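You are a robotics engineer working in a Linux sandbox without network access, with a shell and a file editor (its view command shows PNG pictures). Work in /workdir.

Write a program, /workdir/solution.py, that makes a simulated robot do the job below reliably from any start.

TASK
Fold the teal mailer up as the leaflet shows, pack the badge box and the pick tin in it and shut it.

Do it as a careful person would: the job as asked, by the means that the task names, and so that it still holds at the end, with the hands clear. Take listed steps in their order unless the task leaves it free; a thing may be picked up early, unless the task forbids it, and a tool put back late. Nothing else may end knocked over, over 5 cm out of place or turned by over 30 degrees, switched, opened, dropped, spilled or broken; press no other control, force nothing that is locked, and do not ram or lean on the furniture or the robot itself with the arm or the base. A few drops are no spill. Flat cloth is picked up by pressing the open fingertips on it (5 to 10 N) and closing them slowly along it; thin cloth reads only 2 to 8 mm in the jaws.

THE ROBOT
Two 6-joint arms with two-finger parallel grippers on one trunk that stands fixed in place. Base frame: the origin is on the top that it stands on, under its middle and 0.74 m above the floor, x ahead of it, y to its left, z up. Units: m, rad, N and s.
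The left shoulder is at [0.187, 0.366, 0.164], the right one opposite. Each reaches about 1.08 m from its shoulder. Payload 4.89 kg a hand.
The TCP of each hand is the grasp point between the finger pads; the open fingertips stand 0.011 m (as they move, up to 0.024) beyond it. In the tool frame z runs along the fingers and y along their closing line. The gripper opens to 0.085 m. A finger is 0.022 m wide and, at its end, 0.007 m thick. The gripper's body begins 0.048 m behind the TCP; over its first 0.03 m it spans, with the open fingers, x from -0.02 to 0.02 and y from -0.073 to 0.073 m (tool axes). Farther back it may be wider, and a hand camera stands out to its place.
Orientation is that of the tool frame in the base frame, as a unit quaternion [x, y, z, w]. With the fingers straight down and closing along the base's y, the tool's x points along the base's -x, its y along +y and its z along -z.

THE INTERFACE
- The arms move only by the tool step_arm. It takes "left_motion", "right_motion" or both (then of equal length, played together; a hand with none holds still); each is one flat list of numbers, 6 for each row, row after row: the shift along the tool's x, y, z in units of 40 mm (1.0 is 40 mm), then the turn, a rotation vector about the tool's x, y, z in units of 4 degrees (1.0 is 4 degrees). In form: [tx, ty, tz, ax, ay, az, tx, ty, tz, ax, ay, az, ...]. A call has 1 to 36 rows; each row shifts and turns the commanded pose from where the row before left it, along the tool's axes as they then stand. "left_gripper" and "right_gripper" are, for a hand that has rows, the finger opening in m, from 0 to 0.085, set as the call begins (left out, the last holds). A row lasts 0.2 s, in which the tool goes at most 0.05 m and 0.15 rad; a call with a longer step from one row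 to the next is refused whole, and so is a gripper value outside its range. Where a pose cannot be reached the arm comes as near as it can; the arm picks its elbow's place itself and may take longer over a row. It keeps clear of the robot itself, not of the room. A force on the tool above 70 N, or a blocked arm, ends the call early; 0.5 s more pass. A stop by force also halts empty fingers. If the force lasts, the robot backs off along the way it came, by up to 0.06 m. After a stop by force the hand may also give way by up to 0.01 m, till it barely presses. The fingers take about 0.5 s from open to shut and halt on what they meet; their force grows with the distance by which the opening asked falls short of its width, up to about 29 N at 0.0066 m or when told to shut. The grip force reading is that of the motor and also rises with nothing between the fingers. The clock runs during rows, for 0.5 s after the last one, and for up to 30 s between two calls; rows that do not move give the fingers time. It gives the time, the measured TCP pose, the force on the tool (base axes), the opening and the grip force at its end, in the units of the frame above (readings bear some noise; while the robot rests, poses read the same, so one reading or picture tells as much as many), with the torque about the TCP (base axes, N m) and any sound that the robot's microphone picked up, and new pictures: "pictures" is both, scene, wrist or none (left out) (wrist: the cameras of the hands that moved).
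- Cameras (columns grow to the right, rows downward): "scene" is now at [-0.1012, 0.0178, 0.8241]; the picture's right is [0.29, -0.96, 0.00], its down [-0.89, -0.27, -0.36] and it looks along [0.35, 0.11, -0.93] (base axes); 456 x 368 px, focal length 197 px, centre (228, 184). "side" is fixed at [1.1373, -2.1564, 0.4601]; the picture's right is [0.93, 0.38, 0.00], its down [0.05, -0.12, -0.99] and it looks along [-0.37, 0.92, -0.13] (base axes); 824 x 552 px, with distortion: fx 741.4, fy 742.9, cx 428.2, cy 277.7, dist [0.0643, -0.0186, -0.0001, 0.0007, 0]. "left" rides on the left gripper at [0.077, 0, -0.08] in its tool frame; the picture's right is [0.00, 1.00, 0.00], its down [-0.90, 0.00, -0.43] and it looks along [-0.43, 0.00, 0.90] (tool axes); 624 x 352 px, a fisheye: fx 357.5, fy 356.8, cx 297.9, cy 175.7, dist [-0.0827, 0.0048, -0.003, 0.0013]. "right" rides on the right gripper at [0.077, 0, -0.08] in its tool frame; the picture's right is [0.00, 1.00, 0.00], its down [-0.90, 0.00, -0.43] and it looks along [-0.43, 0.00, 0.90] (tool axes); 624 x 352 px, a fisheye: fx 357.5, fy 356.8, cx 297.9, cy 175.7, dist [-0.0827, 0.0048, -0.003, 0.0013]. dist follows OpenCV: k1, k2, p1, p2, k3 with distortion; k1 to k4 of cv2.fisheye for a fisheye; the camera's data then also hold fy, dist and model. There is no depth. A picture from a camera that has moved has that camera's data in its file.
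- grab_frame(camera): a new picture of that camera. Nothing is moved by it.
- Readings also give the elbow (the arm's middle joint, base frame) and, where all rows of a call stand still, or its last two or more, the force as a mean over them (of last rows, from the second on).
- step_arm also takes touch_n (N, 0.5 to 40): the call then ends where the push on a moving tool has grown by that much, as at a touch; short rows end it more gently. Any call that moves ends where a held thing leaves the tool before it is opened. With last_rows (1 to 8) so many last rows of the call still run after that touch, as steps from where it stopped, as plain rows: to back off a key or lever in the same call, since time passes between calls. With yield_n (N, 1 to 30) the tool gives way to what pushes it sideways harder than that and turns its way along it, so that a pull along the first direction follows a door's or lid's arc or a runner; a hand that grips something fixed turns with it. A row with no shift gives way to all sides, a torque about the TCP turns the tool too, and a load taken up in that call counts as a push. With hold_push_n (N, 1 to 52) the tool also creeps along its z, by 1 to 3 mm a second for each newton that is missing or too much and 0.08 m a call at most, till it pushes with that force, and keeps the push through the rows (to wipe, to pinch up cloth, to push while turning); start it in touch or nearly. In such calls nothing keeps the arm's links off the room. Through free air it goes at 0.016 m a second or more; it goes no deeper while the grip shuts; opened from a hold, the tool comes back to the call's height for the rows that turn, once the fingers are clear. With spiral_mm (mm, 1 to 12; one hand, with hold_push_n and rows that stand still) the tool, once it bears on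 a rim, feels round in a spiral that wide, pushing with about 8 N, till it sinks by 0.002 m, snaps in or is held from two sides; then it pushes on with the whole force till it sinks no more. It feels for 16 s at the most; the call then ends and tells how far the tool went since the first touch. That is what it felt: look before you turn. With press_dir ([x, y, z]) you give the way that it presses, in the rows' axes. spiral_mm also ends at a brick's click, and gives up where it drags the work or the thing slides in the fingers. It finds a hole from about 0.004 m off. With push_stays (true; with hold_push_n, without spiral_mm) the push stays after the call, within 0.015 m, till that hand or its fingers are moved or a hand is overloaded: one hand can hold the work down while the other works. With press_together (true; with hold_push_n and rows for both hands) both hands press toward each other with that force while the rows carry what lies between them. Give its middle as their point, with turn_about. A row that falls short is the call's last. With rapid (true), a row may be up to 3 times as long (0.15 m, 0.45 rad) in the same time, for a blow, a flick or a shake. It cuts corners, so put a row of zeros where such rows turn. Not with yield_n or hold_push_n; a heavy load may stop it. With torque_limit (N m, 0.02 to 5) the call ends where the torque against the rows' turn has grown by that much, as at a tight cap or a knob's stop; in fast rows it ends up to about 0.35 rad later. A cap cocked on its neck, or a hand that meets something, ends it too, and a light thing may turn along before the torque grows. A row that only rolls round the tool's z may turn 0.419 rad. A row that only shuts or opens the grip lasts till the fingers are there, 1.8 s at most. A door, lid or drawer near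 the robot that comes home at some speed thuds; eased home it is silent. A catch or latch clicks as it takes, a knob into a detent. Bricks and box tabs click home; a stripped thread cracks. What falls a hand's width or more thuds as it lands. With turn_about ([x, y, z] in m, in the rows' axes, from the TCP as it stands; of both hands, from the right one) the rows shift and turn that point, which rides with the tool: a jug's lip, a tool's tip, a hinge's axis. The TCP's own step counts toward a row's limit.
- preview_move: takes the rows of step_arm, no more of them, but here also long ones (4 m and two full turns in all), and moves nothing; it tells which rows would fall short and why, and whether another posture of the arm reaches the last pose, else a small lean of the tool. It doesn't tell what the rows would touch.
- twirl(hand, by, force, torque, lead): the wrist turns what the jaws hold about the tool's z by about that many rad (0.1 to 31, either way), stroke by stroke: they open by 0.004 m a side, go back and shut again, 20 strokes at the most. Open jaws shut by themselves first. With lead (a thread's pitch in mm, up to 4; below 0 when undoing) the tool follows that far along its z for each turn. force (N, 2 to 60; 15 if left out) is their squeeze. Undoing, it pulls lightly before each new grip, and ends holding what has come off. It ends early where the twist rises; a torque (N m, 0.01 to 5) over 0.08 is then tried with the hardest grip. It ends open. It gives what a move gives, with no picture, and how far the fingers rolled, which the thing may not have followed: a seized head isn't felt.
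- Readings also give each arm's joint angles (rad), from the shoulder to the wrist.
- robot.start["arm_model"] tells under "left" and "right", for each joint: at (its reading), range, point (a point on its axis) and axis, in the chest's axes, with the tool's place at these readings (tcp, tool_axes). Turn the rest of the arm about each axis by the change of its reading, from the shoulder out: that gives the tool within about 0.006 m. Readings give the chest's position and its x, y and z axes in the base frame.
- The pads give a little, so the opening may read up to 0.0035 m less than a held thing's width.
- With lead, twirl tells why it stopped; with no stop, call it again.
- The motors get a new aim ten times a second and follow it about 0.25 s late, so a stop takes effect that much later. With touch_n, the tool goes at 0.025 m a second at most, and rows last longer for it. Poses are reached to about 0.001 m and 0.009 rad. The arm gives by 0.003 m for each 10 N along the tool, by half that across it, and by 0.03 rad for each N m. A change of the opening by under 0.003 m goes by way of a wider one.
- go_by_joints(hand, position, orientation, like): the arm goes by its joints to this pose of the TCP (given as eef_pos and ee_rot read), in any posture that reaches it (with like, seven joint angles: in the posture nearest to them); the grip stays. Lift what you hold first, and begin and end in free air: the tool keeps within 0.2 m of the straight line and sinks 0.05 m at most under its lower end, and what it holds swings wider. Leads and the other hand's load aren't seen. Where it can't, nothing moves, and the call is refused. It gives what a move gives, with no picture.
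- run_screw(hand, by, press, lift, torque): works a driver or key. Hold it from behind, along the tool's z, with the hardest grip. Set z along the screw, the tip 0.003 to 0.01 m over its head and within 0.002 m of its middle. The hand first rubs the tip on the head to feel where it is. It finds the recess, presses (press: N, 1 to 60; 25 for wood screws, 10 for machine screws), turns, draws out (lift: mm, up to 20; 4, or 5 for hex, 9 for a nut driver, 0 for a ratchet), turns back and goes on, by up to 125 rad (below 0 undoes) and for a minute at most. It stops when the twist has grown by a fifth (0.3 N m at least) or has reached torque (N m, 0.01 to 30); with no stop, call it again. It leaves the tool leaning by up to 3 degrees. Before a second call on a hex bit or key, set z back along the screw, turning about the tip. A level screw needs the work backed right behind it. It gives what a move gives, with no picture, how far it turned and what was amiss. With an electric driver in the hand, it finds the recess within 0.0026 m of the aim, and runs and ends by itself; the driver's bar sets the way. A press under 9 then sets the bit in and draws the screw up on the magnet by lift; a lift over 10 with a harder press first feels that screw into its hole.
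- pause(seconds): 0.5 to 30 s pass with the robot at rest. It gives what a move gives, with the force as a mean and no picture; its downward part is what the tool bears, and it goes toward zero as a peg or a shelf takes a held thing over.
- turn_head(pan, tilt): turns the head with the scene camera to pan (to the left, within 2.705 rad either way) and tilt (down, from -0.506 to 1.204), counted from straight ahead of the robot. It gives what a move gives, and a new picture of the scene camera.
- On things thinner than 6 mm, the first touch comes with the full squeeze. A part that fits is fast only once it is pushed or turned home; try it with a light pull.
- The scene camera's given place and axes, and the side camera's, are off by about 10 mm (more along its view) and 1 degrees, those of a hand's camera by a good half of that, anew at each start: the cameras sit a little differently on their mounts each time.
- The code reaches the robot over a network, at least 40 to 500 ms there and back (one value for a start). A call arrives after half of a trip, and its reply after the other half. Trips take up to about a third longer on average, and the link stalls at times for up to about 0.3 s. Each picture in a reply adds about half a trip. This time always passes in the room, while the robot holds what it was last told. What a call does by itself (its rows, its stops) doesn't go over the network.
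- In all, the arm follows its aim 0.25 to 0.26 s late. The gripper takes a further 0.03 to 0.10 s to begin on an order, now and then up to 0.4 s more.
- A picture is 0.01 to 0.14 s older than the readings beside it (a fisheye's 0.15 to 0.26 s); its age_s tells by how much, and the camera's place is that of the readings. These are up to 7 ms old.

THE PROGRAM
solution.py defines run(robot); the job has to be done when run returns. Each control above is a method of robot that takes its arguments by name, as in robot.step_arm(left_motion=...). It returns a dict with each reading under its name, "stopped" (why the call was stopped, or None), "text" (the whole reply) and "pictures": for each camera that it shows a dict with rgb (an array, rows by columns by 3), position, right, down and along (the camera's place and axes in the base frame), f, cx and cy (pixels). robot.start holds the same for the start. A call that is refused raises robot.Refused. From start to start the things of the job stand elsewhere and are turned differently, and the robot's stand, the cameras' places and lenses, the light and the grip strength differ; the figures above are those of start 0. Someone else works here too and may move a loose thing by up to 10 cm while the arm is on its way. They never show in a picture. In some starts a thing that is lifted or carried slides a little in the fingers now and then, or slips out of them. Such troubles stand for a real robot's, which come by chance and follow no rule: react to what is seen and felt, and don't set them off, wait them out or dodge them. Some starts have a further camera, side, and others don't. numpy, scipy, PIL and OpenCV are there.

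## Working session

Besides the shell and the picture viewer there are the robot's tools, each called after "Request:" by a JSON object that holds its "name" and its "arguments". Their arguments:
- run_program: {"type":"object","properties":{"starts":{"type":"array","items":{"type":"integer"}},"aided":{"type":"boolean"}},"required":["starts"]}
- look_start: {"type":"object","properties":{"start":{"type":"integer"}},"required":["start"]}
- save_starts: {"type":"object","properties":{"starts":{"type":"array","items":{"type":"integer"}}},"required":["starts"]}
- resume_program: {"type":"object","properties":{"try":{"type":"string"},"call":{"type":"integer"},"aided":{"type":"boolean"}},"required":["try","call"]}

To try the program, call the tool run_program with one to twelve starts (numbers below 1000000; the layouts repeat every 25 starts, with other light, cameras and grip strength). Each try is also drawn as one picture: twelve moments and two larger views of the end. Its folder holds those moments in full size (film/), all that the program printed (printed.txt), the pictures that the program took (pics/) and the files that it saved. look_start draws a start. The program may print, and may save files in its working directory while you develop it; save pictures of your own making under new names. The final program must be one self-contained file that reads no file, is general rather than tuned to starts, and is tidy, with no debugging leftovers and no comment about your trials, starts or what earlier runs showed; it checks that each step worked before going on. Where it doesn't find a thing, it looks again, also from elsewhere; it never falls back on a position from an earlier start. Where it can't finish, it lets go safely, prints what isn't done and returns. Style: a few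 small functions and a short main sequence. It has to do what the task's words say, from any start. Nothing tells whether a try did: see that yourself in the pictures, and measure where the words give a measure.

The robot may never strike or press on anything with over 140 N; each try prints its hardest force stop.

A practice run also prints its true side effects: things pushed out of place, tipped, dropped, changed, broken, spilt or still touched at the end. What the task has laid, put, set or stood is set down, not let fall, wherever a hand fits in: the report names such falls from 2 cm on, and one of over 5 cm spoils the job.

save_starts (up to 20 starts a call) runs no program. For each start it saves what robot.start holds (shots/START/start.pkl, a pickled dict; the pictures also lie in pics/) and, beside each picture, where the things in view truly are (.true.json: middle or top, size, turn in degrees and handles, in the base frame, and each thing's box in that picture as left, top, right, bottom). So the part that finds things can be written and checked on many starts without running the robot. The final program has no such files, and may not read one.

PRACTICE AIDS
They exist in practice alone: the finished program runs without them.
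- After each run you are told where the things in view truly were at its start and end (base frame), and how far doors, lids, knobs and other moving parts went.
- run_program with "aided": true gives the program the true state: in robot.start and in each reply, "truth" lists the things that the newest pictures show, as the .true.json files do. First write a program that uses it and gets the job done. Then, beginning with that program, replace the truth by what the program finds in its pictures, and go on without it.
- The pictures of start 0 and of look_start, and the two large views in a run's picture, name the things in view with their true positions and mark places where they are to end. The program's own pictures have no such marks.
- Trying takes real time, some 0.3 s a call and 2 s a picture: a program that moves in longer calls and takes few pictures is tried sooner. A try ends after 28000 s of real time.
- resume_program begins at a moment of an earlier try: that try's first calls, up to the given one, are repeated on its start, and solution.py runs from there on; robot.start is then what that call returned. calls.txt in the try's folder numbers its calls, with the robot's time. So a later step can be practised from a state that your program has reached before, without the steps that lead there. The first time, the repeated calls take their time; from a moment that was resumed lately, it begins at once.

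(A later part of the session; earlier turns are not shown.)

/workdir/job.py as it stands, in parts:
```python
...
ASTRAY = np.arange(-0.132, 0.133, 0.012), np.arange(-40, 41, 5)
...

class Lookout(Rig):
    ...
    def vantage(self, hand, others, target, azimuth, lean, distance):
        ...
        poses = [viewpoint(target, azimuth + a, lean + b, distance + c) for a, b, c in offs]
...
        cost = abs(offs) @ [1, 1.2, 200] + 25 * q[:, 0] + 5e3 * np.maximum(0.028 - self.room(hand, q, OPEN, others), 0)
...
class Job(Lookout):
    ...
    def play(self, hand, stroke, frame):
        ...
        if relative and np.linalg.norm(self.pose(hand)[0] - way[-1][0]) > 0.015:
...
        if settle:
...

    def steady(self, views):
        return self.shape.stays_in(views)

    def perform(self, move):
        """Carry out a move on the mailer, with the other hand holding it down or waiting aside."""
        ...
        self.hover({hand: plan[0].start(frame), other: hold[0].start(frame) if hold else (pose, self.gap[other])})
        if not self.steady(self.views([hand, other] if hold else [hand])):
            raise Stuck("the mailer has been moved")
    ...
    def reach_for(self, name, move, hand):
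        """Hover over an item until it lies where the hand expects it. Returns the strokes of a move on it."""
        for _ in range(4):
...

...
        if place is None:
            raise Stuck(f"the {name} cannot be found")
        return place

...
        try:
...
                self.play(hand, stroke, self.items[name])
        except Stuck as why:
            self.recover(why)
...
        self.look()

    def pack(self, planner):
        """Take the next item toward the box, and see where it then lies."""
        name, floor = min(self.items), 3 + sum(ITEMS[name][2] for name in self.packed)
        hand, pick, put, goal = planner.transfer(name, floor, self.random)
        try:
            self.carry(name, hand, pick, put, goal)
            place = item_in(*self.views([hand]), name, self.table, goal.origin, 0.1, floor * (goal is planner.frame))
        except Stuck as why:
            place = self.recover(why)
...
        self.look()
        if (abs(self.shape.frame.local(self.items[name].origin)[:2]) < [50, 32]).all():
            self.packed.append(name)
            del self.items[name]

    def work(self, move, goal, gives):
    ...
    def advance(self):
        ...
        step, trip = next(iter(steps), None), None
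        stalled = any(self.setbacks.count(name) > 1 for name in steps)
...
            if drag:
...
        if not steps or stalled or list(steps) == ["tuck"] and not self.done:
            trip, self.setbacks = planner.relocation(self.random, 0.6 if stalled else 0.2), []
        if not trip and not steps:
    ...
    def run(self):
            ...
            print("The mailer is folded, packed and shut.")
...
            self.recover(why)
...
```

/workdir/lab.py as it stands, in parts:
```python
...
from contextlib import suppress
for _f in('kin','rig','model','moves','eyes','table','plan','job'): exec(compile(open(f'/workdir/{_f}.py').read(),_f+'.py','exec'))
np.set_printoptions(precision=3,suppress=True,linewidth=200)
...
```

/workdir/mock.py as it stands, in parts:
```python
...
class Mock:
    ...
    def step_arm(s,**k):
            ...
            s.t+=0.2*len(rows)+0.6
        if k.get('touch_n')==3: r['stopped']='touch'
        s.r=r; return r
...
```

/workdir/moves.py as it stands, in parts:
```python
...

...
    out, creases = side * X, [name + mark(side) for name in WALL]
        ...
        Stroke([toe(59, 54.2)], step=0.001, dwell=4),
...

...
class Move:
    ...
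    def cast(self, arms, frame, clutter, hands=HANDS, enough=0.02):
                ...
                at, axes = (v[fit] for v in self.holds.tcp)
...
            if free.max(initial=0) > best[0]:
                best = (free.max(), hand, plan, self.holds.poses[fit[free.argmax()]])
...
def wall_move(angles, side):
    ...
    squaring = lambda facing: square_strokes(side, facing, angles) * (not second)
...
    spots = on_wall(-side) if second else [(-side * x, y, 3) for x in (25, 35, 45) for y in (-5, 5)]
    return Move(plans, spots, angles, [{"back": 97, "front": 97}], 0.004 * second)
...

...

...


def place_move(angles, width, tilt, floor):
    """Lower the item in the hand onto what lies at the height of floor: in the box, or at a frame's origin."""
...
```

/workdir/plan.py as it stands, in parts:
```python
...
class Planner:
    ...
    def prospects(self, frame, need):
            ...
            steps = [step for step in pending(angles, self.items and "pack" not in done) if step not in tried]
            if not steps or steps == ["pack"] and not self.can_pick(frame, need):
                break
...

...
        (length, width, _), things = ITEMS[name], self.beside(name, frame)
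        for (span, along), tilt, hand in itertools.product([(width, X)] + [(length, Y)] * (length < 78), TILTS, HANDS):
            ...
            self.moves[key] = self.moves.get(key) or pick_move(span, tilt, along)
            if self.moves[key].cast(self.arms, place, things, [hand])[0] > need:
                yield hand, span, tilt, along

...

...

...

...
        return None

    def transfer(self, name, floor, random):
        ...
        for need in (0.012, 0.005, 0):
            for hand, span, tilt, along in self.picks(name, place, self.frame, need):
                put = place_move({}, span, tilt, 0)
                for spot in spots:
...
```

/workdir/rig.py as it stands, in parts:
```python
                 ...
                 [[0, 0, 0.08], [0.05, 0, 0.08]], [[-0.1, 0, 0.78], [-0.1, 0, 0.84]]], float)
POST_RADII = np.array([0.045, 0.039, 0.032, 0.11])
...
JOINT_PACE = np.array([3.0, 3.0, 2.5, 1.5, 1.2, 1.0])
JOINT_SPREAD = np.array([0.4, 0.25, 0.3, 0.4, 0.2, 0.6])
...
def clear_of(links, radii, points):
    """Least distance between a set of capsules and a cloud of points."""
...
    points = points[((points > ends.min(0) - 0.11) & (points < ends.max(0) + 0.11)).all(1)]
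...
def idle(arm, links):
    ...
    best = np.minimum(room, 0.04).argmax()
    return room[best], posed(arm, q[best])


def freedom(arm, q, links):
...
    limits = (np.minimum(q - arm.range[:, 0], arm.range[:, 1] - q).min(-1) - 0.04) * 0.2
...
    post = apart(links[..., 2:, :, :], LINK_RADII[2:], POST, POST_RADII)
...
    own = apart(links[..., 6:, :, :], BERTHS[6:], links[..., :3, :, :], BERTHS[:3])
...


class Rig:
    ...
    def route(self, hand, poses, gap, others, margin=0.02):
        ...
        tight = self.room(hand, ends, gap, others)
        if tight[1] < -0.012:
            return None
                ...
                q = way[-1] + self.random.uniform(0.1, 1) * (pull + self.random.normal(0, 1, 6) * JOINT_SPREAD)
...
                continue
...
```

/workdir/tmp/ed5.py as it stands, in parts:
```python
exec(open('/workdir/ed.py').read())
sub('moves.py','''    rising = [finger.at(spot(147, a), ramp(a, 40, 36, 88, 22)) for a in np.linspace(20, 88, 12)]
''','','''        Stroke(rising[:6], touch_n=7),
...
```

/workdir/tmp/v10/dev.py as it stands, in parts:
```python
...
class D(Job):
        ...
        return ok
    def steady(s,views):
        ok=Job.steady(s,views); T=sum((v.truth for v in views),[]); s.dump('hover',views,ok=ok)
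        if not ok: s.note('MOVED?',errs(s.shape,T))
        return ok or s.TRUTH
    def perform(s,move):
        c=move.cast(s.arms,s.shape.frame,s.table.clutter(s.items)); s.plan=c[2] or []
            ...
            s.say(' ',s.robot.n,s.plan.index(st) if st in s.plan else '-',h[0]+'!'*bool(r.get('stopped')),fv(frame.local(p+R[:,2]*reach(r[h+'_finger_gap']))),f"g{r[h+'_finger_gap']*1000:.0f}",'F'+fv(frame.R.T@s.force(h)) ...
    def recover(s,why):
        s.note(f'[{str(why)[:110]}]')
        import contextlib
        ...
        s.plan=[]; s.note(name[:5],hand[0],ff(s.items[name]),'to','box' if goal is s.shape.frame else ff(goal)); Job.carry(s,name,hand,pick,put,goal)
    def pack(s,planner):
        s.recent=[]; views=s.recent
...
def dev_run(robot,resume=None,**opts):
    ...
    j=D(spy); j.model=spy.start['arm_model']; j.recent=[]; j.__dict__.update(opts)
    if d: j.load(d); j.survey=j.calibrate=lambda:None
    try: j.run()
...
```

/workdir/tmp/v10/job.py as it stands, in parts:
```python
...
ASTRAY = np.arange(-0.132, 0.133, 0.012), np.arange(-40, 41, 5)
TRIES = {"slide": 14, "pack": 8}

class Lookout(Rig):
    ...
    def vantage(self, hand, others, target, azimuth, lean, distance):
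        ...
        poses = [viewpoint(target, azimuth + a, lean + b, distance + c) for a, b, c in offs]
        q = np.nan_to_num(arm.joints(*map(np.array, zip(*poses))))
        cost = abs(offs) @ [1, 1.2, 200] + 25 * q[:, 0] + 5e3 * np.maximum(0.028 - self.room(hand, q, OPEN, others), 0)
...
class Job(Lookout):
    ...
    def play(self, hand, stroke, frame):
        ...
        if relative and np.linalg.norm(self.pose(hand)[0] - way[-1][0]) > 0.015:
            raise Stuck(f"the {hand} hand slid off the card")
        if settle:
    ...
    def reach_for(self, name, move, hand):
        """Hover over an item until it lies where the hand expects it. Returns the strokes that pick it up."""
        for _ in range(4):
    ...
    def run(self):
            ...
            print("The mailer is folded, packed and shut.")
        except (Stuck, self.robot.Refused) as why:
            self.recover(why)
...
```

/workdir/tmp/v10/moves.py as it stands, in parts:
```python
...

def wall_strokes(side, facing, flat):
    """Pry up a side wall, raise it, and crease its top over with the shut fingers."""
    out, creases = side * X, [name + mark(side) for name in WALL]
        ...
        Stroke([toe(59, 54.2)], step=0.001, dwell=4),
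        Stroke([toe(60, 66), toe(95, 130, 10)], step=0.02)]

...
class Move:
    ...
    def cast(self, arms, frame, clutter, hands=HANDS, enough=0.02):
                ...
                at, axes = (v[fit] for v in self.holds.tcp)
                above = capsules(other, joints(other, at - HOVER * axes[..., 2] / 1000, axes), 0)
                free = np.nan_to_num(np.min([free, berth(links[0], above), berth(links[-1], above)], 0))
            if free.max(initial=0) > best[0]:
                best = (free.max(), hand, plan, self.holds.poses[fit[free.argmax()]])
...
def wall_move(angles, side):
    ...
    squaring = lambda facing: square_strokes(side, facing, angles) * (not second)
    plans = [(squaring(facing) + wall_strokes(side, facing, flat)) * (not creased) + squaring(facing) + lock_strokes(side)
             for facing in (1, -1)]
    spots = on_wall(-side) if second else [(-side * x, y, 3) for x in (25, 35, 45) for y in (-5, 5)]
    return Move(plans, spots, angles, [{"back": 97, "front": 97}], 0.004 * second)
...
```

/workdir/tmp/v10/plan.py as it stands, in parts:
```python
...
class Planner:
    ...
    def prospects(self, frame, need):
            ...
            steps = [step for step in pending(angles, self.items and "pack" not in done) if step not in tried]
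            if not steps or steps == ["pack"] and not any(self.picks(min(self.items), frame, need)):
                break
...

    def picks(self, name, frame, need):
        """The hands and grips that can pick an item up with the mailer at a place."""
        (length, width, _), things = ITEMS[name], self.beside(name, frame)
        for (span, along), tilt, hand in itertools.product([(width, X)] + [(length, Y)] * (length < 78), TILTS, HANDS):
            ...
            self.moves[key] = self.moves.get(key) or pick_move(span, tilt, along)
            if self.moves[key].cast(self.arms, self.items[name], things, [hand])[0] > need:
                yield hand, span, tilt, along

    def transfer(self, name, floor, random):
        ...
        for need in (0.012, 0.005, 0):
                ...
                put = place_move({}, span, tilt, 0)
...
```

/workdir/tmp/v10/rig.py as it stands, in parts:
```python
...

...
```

```bash
cd /workdir; export OMP_NUM_THREADS=1 OPENBLAS_NUM_THREADS=1; grep -c errstate kin.py; python - <<'EOF'
from ed import sub
sub('rig.py',
'''    """Room left to the joint limits, the head post and the arm's own lower links, in metres."""
    limits = (np.minimum(q - arm.range[:, 0], arm.range[:, 1] - q).min(-1) - 0.04) * 0.2
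    bent = np.minimum((np.sin(q[..., 4]) - 0.3) * 0.2, (2.77 - q[..., 2]) * 0.4)
    post = apart(links[..., 2:, :, :], LINK_RADII[2:], POST, POST_RADII)
    own = apart(links[..., 6:, :, :], BERTHS[6:], links[..., :3, :, :], BERTHS[:3])
    return np.nan_to_num(np.min([limits, bent, post, own], 0), nan=-1.0)
''','''    """Room left to joint limits, singular postures, the head post, the arms' feet and the arm's own links (m)."""
    _, lift, elbow, wrist, swing, _ = np.moveaxis(q, -1, 0)
    limits = (np.minimum(q - arm.range[:, 0], arm.range[:, 1] - q).min(-1) - 0.04) * 0.2
    ahead = arm.upper * np.sin(lift) + arm.fore * np.sin(lift + elbow) + arm.link * np.cos(lift + elbow - wrist)
    bent = (np.sin(swing) - 0.3) * 0.2, (2.77 - elbow) * 0.4, (elbow - 0.35) * 0.2, ahead - 0.06
    post = apart(links[..., 2:, :, :], LINK_RADII[2:], POST, POST_RADII)
    feet = apart(links[..., 7:, :, :], LINK_RADII[7:], arm.base * FEET, FEET_RADII)
    own = apart(links[..., 6:, :, :], BERTHS[6:], links[..., :3, :, :], BERTHS[:3])
    return np.min([limits, *bent, post, feet, own], 0)
''',
'''POST_RADII = np.array([0.045, 0.039, 0.032, 0.11])
''','''POST_RADII = np.array([0.045, 0.039, 0.032, 0.11])
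FEET, FEET_RADII = np.array([[(1, side, 0), (1, side, 0.3)] for side in (1, -1)]), np.array([0.107, 0.107])
''',
'ends = np.nan_to_num(links).reshape(-1, 3)','ends = links.reshape(-1, 3)',
'        return np.nan_to_num(room, nan=-1.0)\n','        return room\n',
'if not np.isfinite(ends).all() or tight[1] < -0.012:','if tight[1] < -0.012:',
'if not np.isfinite(q).all() or not clear(way[-1], q):','if not clear(way[-1], q):')
sub('moves.py',
'''                above = capsules(other, joints(other, at - HOVER * axes[..., 2] / 1000, axes), 0)
                free = np.nan_to_num(np.min([free, berth(links[0], above), berth(links[-1], above)], 0))
''','''                q = joints(other, at - HOVER * axes[..., 2] / 1000, axes)
                above = capsules(other, q, 0)
                free = np.min([free, berth(links[0], above), berth(links[-1], above)], 0) * (q[:, 2] > 0)
''',
'def wall_strokes(side, facing, flat):\n    """Pry up a side wall, raise it, and crease its top over with the shut fingers."""',
'def wall_strokes(side, facing, flat, height):\n    """Pry up a side wall, raise it, crease its top over with the shut fingers, and leave at a height."""',
'Stroke([toe(60, 66), toe(95, 130, 10)], step=0.02)]','Stroke([toe(60, 66), toe(95, 130, 10), toe(95, height, 10)], step=0.02)]',
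'''    plans = [(squaring(facing) + wall_strokes(side, facing, flat)) * (not creased) + squaring(facing) + lock_strokes(side)
             for facing in (1, -1)]
''','''    creasing = lambda facing: squaring(facing) + wall_strokes(side, facing, flat, 130 if second else 255)
    plans = [creasing(facing) * (not creased) + squaring(facing) + lock_strokes(side) for facing in (1, -1)]
''',
'''def place_move(angles''','''def drag_move(height, way):
    """Press the shut fingertips on an item and draw it along a way (mm, in its frame)."""
    def strokes(R):
        top = lambda z, shift=0: (shift + UP * (height + z + abs(R[2, :2]) @ [11, 6.5]), R)
        return [Stroke([top(90)], 60),
                Stroke([top(90), top(90), top(15)], step=0.03, settle=True),
                Stroke([top(-5)], touch_n=4, feel=True),
                Stroke([top(0)] * 4 + [top(0, way)], step=0.005, hold_push_n=8, press_dir=-UP, relative=True),
                Stroke([top(90, way)], step=0.02)]

    leans = [0 * X] + [heading(X, a, Y) * by for by in (20, 40) for a in range(0, 360, 60)]
    return Move([strokes(attitude(heading(X, a, Y), lean)) for lean in leans for a in range(0, 360, 45)])


def place_move(angles''')
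sub('plan.py',
'not any(self.picks(min(self.items), frame, need))','not self.can_pick(frame, need)',
'''    def picks(self, name, frame, need):
        """The hands and grips that can pick an item up with the mailer at a place."""
''','''    def picks(self, name, place, frame, need):
        """The hands and grips that can pick an item up, given its place and the mailer's."""
''',
'cast(self.arms, self.items[name], things, [hand])[0] > need:\n                yield hand, span, tilt, along\n',
'''cast(self.arms, place, things, [hand])[0] > need:
                yield hand, span, tilt, along

    def can_pick(self, frame, need):
        return any(self.picks(*min(self.items.items()), frame, need))

    def drag(self, name):
        """A hand and a move that draw an item out of a corner to where it is easy to pick up; or None."""
        place, things = self.items[name], self.beside(name, self.frame)[:, :2]
        feet = np.array([arm.base[:2] for arm in self.arms.values()])

        def room(way):
            at = place.point(way)[:2]
            return min(np.linalg.norm(things - at, axis=1).min(), np.linalg.norm(feet - at, axis=1).min() - 0.075)

        ways = [length * heading(X, angle, Y) for length in (60, 100, 140) for angle in range(0, 360, 30)]
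        for way in sorted(ways, key=lambda way: np.linalg.norm(way) / 4000 - min(room(way), 0.12)):
            goal = Frame(*place.point(way)[:2], place.yaw)
            clear = min(room(way * t) for t in np.linspace(0, 1, 9)) > min(room(0 * X) - 0.002, 0.06)
            if clear and self.table.inset[cells(goal.origin)] > 0.06 and any(self.picks(name, goal, self.frame, 0.015)):
                move = drag_move(ITEMS[name][2], way)
                free, hand, *_ = move.cast(self.arms, place, self.beside(name, self.frame))
                if free > 0.003:
                    return hand, move
        return None
''',
'self.picks(name, self.frame, need):\n                put','self.picks(name, place, self.frame, need):\n                put')
sub('job.py',
'TRIES = {"slide": 14, "pack": 8}','TRIES = {"slide": 14, "pack": 10, "wall+": 8, "wall-": 8}',
'q = np.nan_to_num(arm.joints(*map(np.array, zip(*poses))))','q = arm.joints(*map(np.array, zip(*poses)))',
'raise Stuck(f"the {hand} hand slid off the card")','raise Stuck(f"the {hand} hand slid off")',
'Returns the strokes that pick it up."""','Returns the strokes of a move on it."""',
'''    def pack(self, planner):
        """Take the next item toward the box, and see where it then lies."""
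        name, floor = min(self.items), 3 + sum(ITEMS[name][2] for name in self.packed)
        hand, pick, put, goal = planner.transfer(name, floor, self.random)
        try:
            self.carry(name, hand, pick, put, goal)
            place = item_in(*self.views([hand]), name, self.table, goal.origin, 0.1, floor * (goal is planner.frame))
        except Stuck as why:
            place = self.recover(why)
        place = place or self.search(name, self.aim[hand][0]) or self.search(name, self.items[name].origin)
        if place is None:
            raise Stuck(f"the {name} cannot be found")
        self.items[name] = place
        self.look()
''','''    def locate(self, name, hand):
        """Find an item again that a hand has worked on."""
        place = self.search(name, self.aim[hand][0]) or self.search(name, self.items[name].origin)
        if place is None:
            raise Stuck(f"the {name} cannot be found")
        return place

    def draw_out(self, name, hand, move):
        """Drag an item to where it is easier to pick up."""
        try:
            for stroke in self.reach_for(name, move, hand):
                self.play(hand, stroke, self.items[name])
        except Stuck as why:
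            self.recover(why)
        self.items[name] = self.locate(name, hand)
        self.look()

    def pack(self, planner):
        """Take the next item toward the box, and see where it then lies."""
        name, floor = min(self.items), 3 + sum(ITEMS[name][2] for name in self.packed)
        hand, pick, put, goal = planner.transfer(name, floor, self.random)
        try:
            self.carry(name, hand, pick, put, goal)
            place = item_in(*self.views([hand]), name, self.table, goal.origin, 0.1, floor * (goal is planner.frame))
        except Stuck as why:
            place = self.recover(why)
        self.items[name] = place or self.locate(name, hand)
        self.look()
''',
'''        stalled = any(self.setbacks.count(name) > 1 for name in steps)
        if not steps or stalled or list(steps) == ["tuck"] and not self.done:
''','''        stalled = any(self.setbacks.count(name) > 1 for name in steps)
        if pending(self.shape.angles, self.items) == ["pack"] and "drag" not in self.done[-3:]:
            drag = (stalled or not planner.can_pick(frame, 0.0015)) and planner.drag(min(self.items))
            if drag:
                self.done, self.setbacks = self.done + ["drag"], []
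                return self.draw_out(min(self.items), *drag)
        if not steps or stalled or list(steps) == ["tuck"] and not self.done:
''',
'except (Stuck, self.robot.Refused) as why:','except Exception as why:')
EOF
cat > tmp/q3.py <<'EOF'
exec(open('/workdir/tmp/p1.py').read().split("if __name__")[0])
for f in('086_start3105/state0410','086_start3117/state0527','086_start3109/state0531','084_start1400/state0594','084_start1712/state0492','086_start3110/state0496'):
    P,d=planner('runs/'+f+'.pkl'); name=min(P.items); t=time.time()
    print(f,name,ff(P.items[name]),[(h[0],s,tl,round(1000*P.moves[s,tl].cast(P.arms,P.items[name],P.beside(name,P.frame),[h])[0])) for h,s,tl,al in P.picks(name,P.items[name],P.frame,0)])
    r=P.drag(name)
    if r:
        c=r[1].cast(P.arms,P.items[name],P.beside(name,P.frame)); print('   drag',r[0],round(c[0]*1000),fv(c[2][-1].way(P.items[name])[0][0],3),fv(c[2][0].poses[0][1][:,2],2),round(time.time()-t))
EOF
python tmp/q3.py
```

```text
0
086_start3105/state0410 badge box (0.146 -0.316 159) []
   drag left 22 (0.199 -0.273 0.134) (0.17 0.30 -0.94) 0
086_start3117/state0527 pick tin (0.114 0.282 7) [('r', 75, 0, 7), ('l', 75, 35, 12), ('l', 75, -35, 17)]
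   drag right 25 (0.178 0.260 0.131) (-0.34 0.00 -0.94) 0
086_start3109/state0531 pick tin (0.184 0.345 78) [('r', 75, 20, 20), ('l', 75, 35, 8), ('r', 75, 35, 21), ('r', 75, -35, 20), ('l', 75, 50, 9), ('r', 75, 50, 17), ('l', 75, -50, 16), ('r', 75, -50, 22)]
   drag right 25 (0.227 0.296 0.133) (0.34 -0.00 -0.94) 0
084_start1400/state0594 pick tin (0.192 0.377 125) []
   drag right 8 (0.249 0.411 0.133) (0.17 0.30 -0.94) 0
084_start1712/state0492 pick tin (0.176 0.370 11) []
   drag right 18 (0.243 0.339 0.132) (-0.32 0.56 -0.77) 0
086_start3110/state0496 pick tin (0.086 0.294 123) [('r', 46, 20, 5), ('l', 46, 50, 4), ('l', 46, -50, 4)]
   drag right 11 (0.105 0.235 0.132) (0.32 0.56 -0.77) 0
```

```bash
cd /workdir; export OMP_NUM_THREADS=1 OPENBLAS_NUM_THREADS=1; python - <<'EOF'
from ed import sub
sub('mock.py',"if k.get('touch_n')==3:","if k.get('touch_n') in(3,4):",
"    def recover(s,why):","""    def draw_out(s,name,hand,move):
        f=s.items[name]; Job.draw_out(s,name,hand,move); s.items[name]=Frame(*f.point(move.plans[0][-1].poses[0][0])[:2],f.yaw); s.log.append(f'{name[:5]}:{hand[0]}'+ff(s.items[name]))
    def recover(s,why):""")
sub('dev.py',"    def pack(s,planner):","""    def draw_out(s,name,hand,move):
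        s.plan=[]; s.recent=[]; views=s.recent; f=s.items[name]; s.note(name[:5],hand[0],ff(f),'to',fv(f.point(move.plans[0][-1].poses[0][0])[:2],3))
        try: Job.draw_out(s,name,hand,move)
        finally:
            t=thing(sum((v.truth for v in views[::-1]),[]),name); s.note('now',ff(s.items[name]),t and fv(t['centre'],3))
    def pack(s,planner):""")
EOF
cat > solution.py <<'EOF'
import os
os.environ.update(OMP_NUM_THREADS='1',OPENBLAS_NUM_THREADS='1')
exec(open('/workdir/dev.py').read())
def adv(s):
    for name in ITEMS:
        s.say('=== call',s.robot.n); r=Planner(s.arms,s.table,s.items,s.shape.frame,s.shape.angles).drag(name)
        if r: s.draw_out(name,*r)
        else: s.note(name,'no drag')
        s.flush()
    raise SystemExit
D.advance=adv
def run(robot): dev_run(robot)
EOF
```

```text
(no output)
```

Request:
{"name": "run_program", "arguments": {"starts": [3212,3200,3217], "aided": true}}

```text
start 3212: the program ran to its end; ended at 248 s after 104 calls; force stops 0; side effects: none; picture: runs/087_start3212/film.png
truly, at the start (base frame, m): teal mailer middle [0.234, -0.022, 0.002], turned 96.0 degrees; badge box middle [0.133, -0.303, 0.009], turned 33.0 degrees; teal mailer inside top [0.23, -0.023, 0.003], turned 96.0 degrees; pick tin middle [0.177, 0.366, 0.008], turned -170.0 degrees
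truly, at the end (base frame, m): teal mailer middle [0.234, -0.022, 0.002], turned 96.0 degrees; badge box middle [0.256, -0.363, 0.009], turned 25.0 degrees; teal mailer inside top [0.23, -0.023, 0.003], turned 96.0 degrees; pick tin middle [0.233, 0.346, 0.008], turned -170.0 degrees; teal mailer left front ear middle [0.325, -0.116, 0.002], turned to -0.0 degrees (shut 90.0, open 0.0); teal mailer right front ear middle [0.303, 0.089, 0.002], turned to -0.0 degrees (shut 90.0, open 0.0); teal mailer left wall top middle [0.25, -0.167, 0.002], turned to 0.0 degrees (shut 90.0, open 0.0); teal mailer right wall top middle [0.218, 0.123, 0.002], turned to 0.0 degrees (shut 90.0, open 0.0); teal mailer left outer wall middle [0.246, -0.135, 0.002], turned to -0.0 degrees (shut 90.0, open 0.0); teal mailer left inner wall middle [0.253, -0.199, 0.002], turned to 0.0 degrees (shut 90.0, open 0.0); teal mailer right outer wall middle [0.222, 0.09, 0.002], turned to -0.0 degrees (shut 90.0, open 0.0); teal mailer right inner wall middle [0.215, 0.155, 0.002], turned to 0.0 degrees (shut 90.0, open 0.0); teal mailer front wall middle [0.315, -0.014, 0.002], turned to 0.0 degrees (shut 90.0, open 0.0); teal mailer left back ear middle [0.165, -0.133, 0.002], turned to 0.0 degrees (shut 90.0, open 0.0); teal mailer right back ear middle [0.143, 0.071, 0.002], turned to 0.0 degrees (shut 90.0, open 0.0); teal mailer back wall middle [0.153, -0.031, 0.002], turned to -0.0 degrees (shut 90.0, open 0.0)
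truly, parts that move: teal mailer right front ear turns from 90 (shut) to 0 (open) degrees: -0 at the start, -0 to -0 on the way, -0 at the end; teal mailer front wall turns from 90 (shut) to 0 (open) degrees: 0 at the start, 0 to 0 on the way, 0 at the end; teal mailer right outer wall turns from 90 (shut) to 0 (open) degrees: -0 at the start, -0 to -0 on the way, -0 at the end; teal mailer left front ear turns from 90 (shut) to 0 (open) degrees: -0 at the start, -0 to -0 on the way, -0 at the end; teal mailer right wall top turns from 90 (shut) to 0 (open) degrees: 0 at the start, 0 to 0 on the way, 0 at the end; teal mailer right inner wall turns from 90 (shut) to 0 (open) degrees: 0 at the start, 0 to 0 on the way, 0 at the end; teal mailer left outer wall turns from 90 (shut) to 0 (open) degrees: -0 at the start, -0 to -0 on the way, -0 at the end; teal mailer right back ear turns from 90 (shut) to 0 (open) degrees: 0 at the start, 0 to 0 on the way, 0 at the end
survey 10 (0.234 -0.029 96) err(-6.8 0.4 0.2) leaflet (-0.257 0.105 104) badge(0.137 -0.304 34) pick (0.186 0.370 11) pan (-170 170) (-170 170) | cal 8 err(0.3 -0.2 -0.1) (97 98 99 97 98 97 97 99)
badge l (0.137 -0.304 34) to (0.262 -0.366) -> 96% () err(0.3 -0.4 -0.0) now (0.255 -0.362 24) (0.256 -0.363 0.009)
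pick  r (0.186 0.370 11) to (0.243 0.351) -> 97% () err(0.6 -0.4 -0.0) now (0.236 0.340 9) (0.233 0.346 0.008)
real 388 sim 248 calls 104

start 3200: the program ran to its end; ended at 319 s after 126 calls; force stops 0; side effects: none; picture: runs/087_start3200/film.png
truly, at the start (base frame, m): teal mailer middle [0.263, 0.006, 0.002], turned 72.0 degrees; badge box middle [0.111, -0.276, 0.009], turned 151.0 degrees; teal mailer inside top [0.259, 0.007, 0.003], turned 72.0 degrees; pick tin middle [0.192, 0.385, 0.008], turned -56.0 degrees; teal mailer left front ear middle [0.307, -0.117, 0.002], turned to -0.0 degrees (shut 90.0, open 0.0); teal mailer front wall middle [0.34, -0.019, 0.002], turned to -0.0 degrees (shut 90.0, open 0.0); teal mailer left outer wall middle [0.227, -0.101, 0.002], turned to -0.0 degrees (shut 90.0, open 0.0); teal mailer right front ear middle [0.371, 0.079, 0.002], turned to -0.0 degrees (shut 90.0, open 0.0); teal mailer left wall top middle [0.217, -0.132, 0.002], turned to 0.0 degrees (shut 90.0, open 0.0); teal mailer left inner wall middle [0.207, -0.163, 0.002], turned to 0.0 degrees (shut 90.0, open 0.0)
truly, at the end (base frame, m): teal mailer middle [0.263, 0.006, 0.002], turned 72.0 degrees; badge box middle [0.027, -0.229, 0.009], turned 151.0 degrees; teal mailer inside top [0.259, 0.007, 0.003], turned 72.0 degrees; pick tin middle [0.226, 0.337, 0.008], turned -56.0 degrees; teal mailer right front ear middle [0.371, 0.079, 0.002], turned to -0.0 degrees (shut 90.0, open 0.0); teal mailer left front ear middle [0.307, -0.117, 0.002], turned to -0.0 degrees (shut 90.0, open 0.0); teal mailer right wall top middle [0.308, 0.145, 0.002], turned to 0.0 degrees (shut 90.0, open 0.0); teal mailer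 right inner wall middle [0.318, 0.175, 0.002], turned to 0.0 degrees (shut 90.0, open 0.0); teal mailer right outer wall middle [0.298, 0.113, 0.002], turned to -0.0 degrees (shut 90.0, open 0.0); teal mailer left wall top middle [0.217, -0.132, 0.002], turned to 0.0 degrees (shut 90.0, open 0.0); teal mailer left outer wall middle [0.227, -0.101, 0.002], turned to -0.0 degrees (shut 90.0, open 0.0); teal mailer left inner wall middle [0.207, -0.163, 0.002], turned to 0.0 degrees (shut 90.0, open 0.0); teal mailer front wall middle [0.34, -0.019, 0.002], turned to -0.0 degrees (shut 90.0, open 0.0); teal mailer left back ear middle [0.154, -0.066, 0.002], turned to 0.0 degrees (shut 90.0, open 0.0); teal mailer right back ear middle [0.218, 0.129, 0.002], turned to 0.0 degrees (shut 90.0, open 0.0); teal mailer back wall middle [0.185, 0.032, 0.002], turned to -0.0 degrees (shut 90.0, open 0.0)
truly, parts that move: teal mailer left front ear turns from 90 (shut) to 0 (open) degrees: -0 at the start, -0 to -0 on the way, -0 at the end; teal mailer front wall turns from 90 (shut) to 0 (open) degrees: -0 at the start, -0 to -0 on the way, -0 at the end; teal mailer left outer wall turns from 90 (shut) to 0 (open) degrees: -0 at the start, -0 to -0 on the way, -0 at the end; teal mailer right front ear turns from 90 (shut) to 0 (open) degrees: -0 at the start, -0 to -0 on the way, -0 at the end; teal mailer left wall top turns from 90 (shut) to 0 (open) degrees: 0 at the start, 0 to 0 on the way, 0 at the end; teal mailer left inner wall turns from 90 (shut) to 0 (open) degrees: 0 at the start, 0 to 0 on the way, 0 at the end; teal mailer right wall top turns from 90 (shut) to 0 (open) degrees: 0 at the start, 0 to 0 on the way, 0 at the end; teal mailer right outer wall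 turns from 90 (shut) to 0 (open) degrees: -0 at the start, -0 to -0 on the way, -0 at the end
survey 10 (0.269 0.010 72) err(5.7 -5.3 -0.3) leaflet (-0.220 0.080 88) badge(0.116 -0.272 150) pick (0.204 0.389 124) pan (-170 170) (-170 170) | cal 8 err(-0.0 -0.7 -0.3) (97 98 96 97 96 98 97 99)
badge l (0.116 -0.272 150) to (0.029 -0.222) -> 98% () err(0.4 -1.1 -0.3) now (0.025 -0.228 152) (0.027 -0.229 0.009)
pick  r (0.204 0.389 124) to (0.238 0.339) -> 97% () err(0.2 -1.2 -0.3) now (0.231 0.331 123) (0.226 0.337 0.008)
real 478 sim 318 calls 126

start 3217: the program ran to its end; ended at 253 s after 104 calls; force stops 0; side effects: none; picture: runs/087_start3217/film.png
truly, at the start (base frame, m): teal mailer middle [0.173, -0.079, 0.002], turned 118.0 degrees; badge box middle [0.2, -0.362, 0.009], turned 32.0 degrees; teal mailer inside top [0.17, -0.081, 0.003], turned 118.0 degrees; pick tin middle [0.116, 0.282, 0.008], turned -173.0 degrees; teal mailer left front ear middle [0.292, -0.133, 0.002], turned to -0.0 degrees (shut 90.0, open 0.0); teal mailer front wall middle [0.246, -0.041, 0.002], turned to 0.0 degrees (shut 90.0, open 0.0); teal mailer right front ear middle [0.197, 0.05, 0.002], turned to -0.0 degrees (shut 90.0, open 0.0); teal mailer left outer wall middle [0.226, -0.179, 0.002], turned to -0.0 degrees (shut 90.0, open 0.0); teal mailer left wall top middle [0.241, -0.208, 0.002], turned to 0.0 degrees (shut 90.0, open 0.0); teal mailer left inner wall middle [0.256, -0.237, 0.002], turned to 0.0 degrees (shut 90.0, open 0.0)
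truly, at the end (base frame, m): teal mailer middle [0.173, -0.079, 0.002], turned 118.0 degrees; badge box middle [0.25, -0.443, 0.009], turned 27.0 degrees; teal mailer inside top [0.17, -0.081, 0.003], turned 118.0 degrees; pick tin middle [0.152, 0.235, 0.008], turned -173.0 degrees; teal mailer right front ear middle [0.197, 0.05, 0.002], turned to -0.0 degrees (shut 90.0, open 0.0); teal mailer left front ear middle [0.292, -0.133, 0.002], turned to -0.0 degrees (shut 90.0, open 0.0); teal mailer right wall top middle [0.106, 0.05, 0.002], turned to 0.0 degrees (shut 90.0, open 0.0); teal mailer right inner wall middle [0.091, 0.079, 0.002], turned to 0.0 degrees (shut 90.0, open 0.0); teal mailer right outer wall middle [0.121, 0.021, 0.002], turned to -0.0 degrees (shut 90.0, open 0.0); teal mailer left wall top middle [0.241, -0.208, 0.002], turned to 0.0 degrees (shut 90.0, open 0.0); teal mailer left outer wall middle [0.226, -0.179, 0.002], turned to -0.0 degrees (shut 90.0, open 0.0); teal mailer left inner wall middle [0.256, -0.237, 0.002], turned to 0.0 degrees (shut 90.0, open 0.0); teal mailer front wall middle [0.246, -0.041, 0.002], turned to 0.0 degrees (shut 90.0, open 0.0); teal mailer right back ear middle [0.054, -0.025, 0.002], turned to 0.0 degrees (shut 90.0, open 0.0); teal mailer left back ear middle [0.15, -0.208, 0.002], turned to 0.0 degrees (shut 90.0, open 0.0); teal mailer back wall middle [0.101, -0.117, 0.002], turned to -0.0 degrees (shut 90.0, open 0.0)
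truly, parts that move: teal mailer left front ear turns from 90 (shut) to 0 (open) degrees: -0 at the start, -0 to -0 on the way, -0 at the end; teal mailer front wall turns from 90 (shut) to 0 (open) degrees: 0 at the start, 0 to 0 on the way, 0 at the end; teal mailer right front ear turns from 90 (shut) to 0 (open) degrees: -0 at the start, -0 to -0 on the way, -0 at the end; teal mailer left outer wall turns from 90 (shut) to 0 (open) degrees: -0 at the start, -0 to -0 on the way, -0 at the end; teal mailer left wall top turns from 90 (shut) to 0 (open) degrees: 0 at the start, 0 to 0 on the way, 0 at the end; teal mailer left inner wall turns from 90 (shut) to 0 (open) degrees: 0 at the start, 0 to 0 on the way, 0 at the end; teal mailer left back ear turns from 90 (shut) to 0 (open) degrees: 0 at the start, 0 to 0 on the way, 0 at the end; teal mailer left lid wing turns from 90 (shut) to 0 (open) degrees: 0 at the start, 0 to 0 on the way, 0 at the end
survey 10 (0.165 -0.064 118) err(17.1 0.0 -0.2) leaflet (-0.285 0.015 77) badge(0.199 -0.355 31) pick (0.103 0.293 -180) pan (-170 170) (-170 170) | cal 8 err(-0.0 1.0 0.2) (98 98 88 97 95 97 97 99)
badge l (0.199 -0.355 31) to (0.251 -0.441) -> 97% () err(-0.2 0.5 0.1) now (0.250 -0.445 27) (0.250 -0.443 0.009)
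pick  r (0.103 0.293 -180) to (0.133 0.241) -> 98% () err(0.2 0.4 0.1) now (0.151 0.233 6) (0.152 0.235 0.008)
real 397 sim 253 calls 104
```

```bash
cd /workdir; export OMP_NUM_THREADS=1 OPENBLAS_NUM_THREADS=1; cat > kin.py <<'EOF'
UP = np.array([0.0, 0.0, 1.0])


def unit(v):
    v = np.asarray(v, float)
    return v / np.linalg.norm(v, axis=-1, keepdims=True)


def dot(a, b):
    return (a * b).sum(-1)


class Arm:
    """The geometry of one arm; a posture is its pan, lift, elbow, wrist, swing and roll angle."""

    def __init__(self, model, chest):
        p, axis = np.array(model["point"]) + chest, np.array(model["axis"])
        self.base, self.flip = p[0], np.array([1.0, axis[0][2], 1.0])
        across = unit(axis[1]) * self.flip[1]
        flat = lambda v: np.linalg.norm(v - across * (v @ across))
        self.upper, self.fore = flat(p[3] - p[1]), flat(p[4] - p[3])
        self.offset = (p[5] - p[0]) @ across
        self.link = (p[6] - p[5]) @ unit(axis[5]) * -self.flip[1]
        self.tool = (model["tcp"] + chest - p[5]) @ np.array(model["tool_axes"])[2]
        self.range = np.array(model["range"])[[0, 1, 3, 4, 5, 6]]
        self.widest_pan = np.abs(self.range[0]).min()

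    def joints(self, p, R):
        """The elbow-up postures for TCP poses; a pose out of reach gives a singular one."""
        x, z = R[..., 0] * self.flip, R[..., 2] * self.flip
        w = (p - self.base) * self.flip - self.tool * z
        pan = np.arctan2(w[..., 1], w[..., 0]) - np.arcsin(np.minimum(self.offset / np.hypot(w[..., 0], w[..., 1]), 1))
        f = np.stack([np.cos(pan), np.sin(pan), 0 * pan], -1)
        n = np.cross(UP, f)
        u = unit(np.cross(z, n))
        a, b = dot(w - self.link * u, f), (w - self.link * u)[..., 2]
        elbow = np.arccos(np.clip((a * a + b * b - self.upper ** 2 - self.fore ** 2) / (2 * self.upper * self.fore), -1, 1))
        lift = np.arctan2(a, b) - np.arctan2(self.fore * np.sin(elbow), self.upper + self.fore * np.cos(elbow))
        pitch = np.arctan2(-u[..., 2], dot(u, f))
        roll = np.arctan2(-dot(x, np.cross(z, u)), -dot(x, u))
        return np.stack([pan, lift, elbow, lift + elbow - pitch, np.arccos(np.clip(dot(z, n), -1, 1)), roll], -1)

    def chain(self, q):
        """For postures, the arm's corner points from its base to the TCP, and the tool's axes."""
        c = lambda a: np.cos(a)[..., None]
        s = lambda a: np.sin(a)[..., None]
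        pan, lift, elbow, wrist, swing, roll = np.moveaxis(q, -1, 0)
        f = np.stack([np.cos(pan), np.sin(pan), 0 * pan], -1)
        n = np.cross(UP, f)
        pitch = lift + elbow - wrist
        u = f * c(pitch) - UP * s(pitch)
        z = -(f * s(pitch) + UP * c(pitch)) * s(swing) + n * c(swing)
        x = -u * c(roll) - np.cross(z, u) * s(roll)
        e = self.upper * (f * s(lift) + UP * c(lift))
        w1 = e + self.fore * (f * s(lift + elbow) + UP * c(lift + elbow))
        w2 = w1 + self.offset * n
        w3 = w2 + self.link * u
        points = np.stack([0 * n, self.offset * n, e + self.offset * n, e, w1, w2, w3, w3 + self.tool * z], -2)
        x, z = x * self.flip, z * self.flip
        return self.base + points * self.flip, np.stack([x, np.cross(z, x), z], -1)
EOF
cat > build.py <<'EOF'
head='''"""Folds the teal mailer up, packs the badge box and the pick tin in it and shuts it.

The hand cameras measure where the mailer lies and how far each crease is folded. From that the next step of the
leaflet is chosen; one hand does it while the other holds the card down, and the mailer is measured again.
"""
import itertools
from contextlib import suppress
from functools import partial

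import cv2
import numpy as np
from scipy import ndimage
from scipy.spatial.transform import Rotation
'''
parts=[('kin','Arm geometry'),('rig','Moving the arms clear of everything'),('model',"The mailer's shape"),('moves','Strokes and moves on the mailer and the items'),
('eyes','Measuring the mailer in pictures'),('table','The table and what stands on it'),('plan','Choosing steps and places'),('job','The job')]
text=head+''.join(f'\n\n# {t}\n\n'+open(f'/workdir/{f}.py').read() for f,t in parts)+'\n\ndef run(robot):\n    Job(robot).run()\n'
open('/workdir/final.py','w').write(text)
EOF
python - <<'EOF'
from ed import sub
sub('lab.py',"for _f in('kin','rig','model','moves','eyes','table','plan','job'): exec(compile(open(f'/workdir/{_f}.py').read(),_f+'.py','exec'))","exec(compile(open('/workdir/final.py').read(),'final.py','exec'))")
sub('job.py','''    def steady(self, views):
        return self.shape.stays_in(views)

''','','if not self.steady(self.views(','if not self.shape.stays_in(self.views(')
sub('dev.py','''    def steady(s,views):
        ok=Job.steady(s,views); T=sum((v.truth for v in views),[]); s.dump('hover',views,ok=ok)
        if not ok: s.note('MOVED?',errs(s.shape,T))
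        return ok or s.TRUTH
''','''    def steady(s,shape,views):
        ok=_stays(shape,views); T=sum((v.truth for v in views),[]); s.dump('hover',views,ok=ok)
        if not ok: s.note('MOVED?',errs(s.shape,T))
        return ok
''',"KEEP=(","_stays=Shape.stays_in\nKEEP=(","    if d: j.load(d);","    Shape.stays_in=lambda shape,views:j.steady(shape,views)\n    if d: j.load(d);",
"        s.note(f'[{str(why)[:110]}]')","        s.note(f'[{str(why)[:110]}]'); isinstance(why,Stuck) or s.note(traceback.format_exc()[-700:])")
EOF
python build.py; cp tmp/solution_dev.py solution.py; mkdir -p tmp/v11; cp *.py tmp/v11/
(timeout 200 python mock.py 1 0 6 > tmp/mA.txt 2>&1 &) ; timeout 200 python mock.py 1 12 13 > tmp/mB.txt 2>&1; sleep 3; cut -c1-700 tmp/mA.txt tmp/mB.txt
```

```text
0 OK slides 3 robot 890 cpu 52 | (0.263 0.006 72) l44 SLIDE(0.252 0.055 56)<22s>, l25 tuck, l13 back, r41 front, l38 eB+, l18 eF+, l83 SLIDE(0.250 0.074 113)<14s>, r21 eB-, r35 eF-, r16 wall-, l111 SLIDE(0.269 0.068 87), l22 wall+, badge:l(0.162 -0.245 151) wall+, badge:l wall+, pick :l(0.290 0.290 33) wall+, pick :l wall+, l29 wall+, r65 wall+, r49 wall+, r30 wall+,
6 OK slides 1 robot 769 cpu 34 | (0.266 0.124 79) l16 tuck, l16 back, r28 front, l85 SLIDE(0.308 0.140 67)<20s>, l26 eB+, l16 eF+, r29 eB-, r40 eF-, l16 wall+, r27 wall-, badge:l pack, pick :l(0.330 0.360 172) pack, pick :l pack, l38 wing+, r28 wing-, r26 bend, r6 shut,
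12 OK slides 3 robot 950 cpu 59 | (0.234 -0.022 96) r28 SLIDE(0.256 -0.029 127)<20s>, r28 tuck, r26 back, r23 front, r38 eB-, r19 eF-, l76 SLIDE(0.249 -0.006 61), l24 eB+, l23 eF+, l16 wall+, l76 SLIDE(0.258 0.008 92)<14s>, r13 wall-, badge:l(0.060 -0.220 9) pack, badge:l pack, pick :r(0.233 0.345 -170) pack, pick :r(0.280 0.240 174) pack, pick :l pack, l55 pack, r59 pack, r49 pack, r30 pack,
13 OK slides 3 robot 814 cpu 56 | (0.240 -0.003 72) l44 SLIDE(0.245 0.019 49)<21s>, l24 tuck, l10 back, r41 front, l38 eB+, l18 eF+, l114 SLIDE(0.263 0.003 116), r22 eB-, r26 eF-, r16 wall-, l110 SLIDE(0.277 -0.005 86)<14s>, l30 wall+, badge:l pack, pick :r pack, l63 wing+, r56 wing-, r49 bend, r30 shut,
```

```bash
cd /workdir; python - <<'EOF'
from ed import sub
sub('job.py','''                self.done, self.setbacks = self.done + ["drag"], []
''','''                self.done.append("drag")
                self.setbacks.clear()
''')
EOF
python build.py; cp *.py tmp/v11/; python -c "exec(open('solution.py').read()); print('ok')"
```

```text
ok
```

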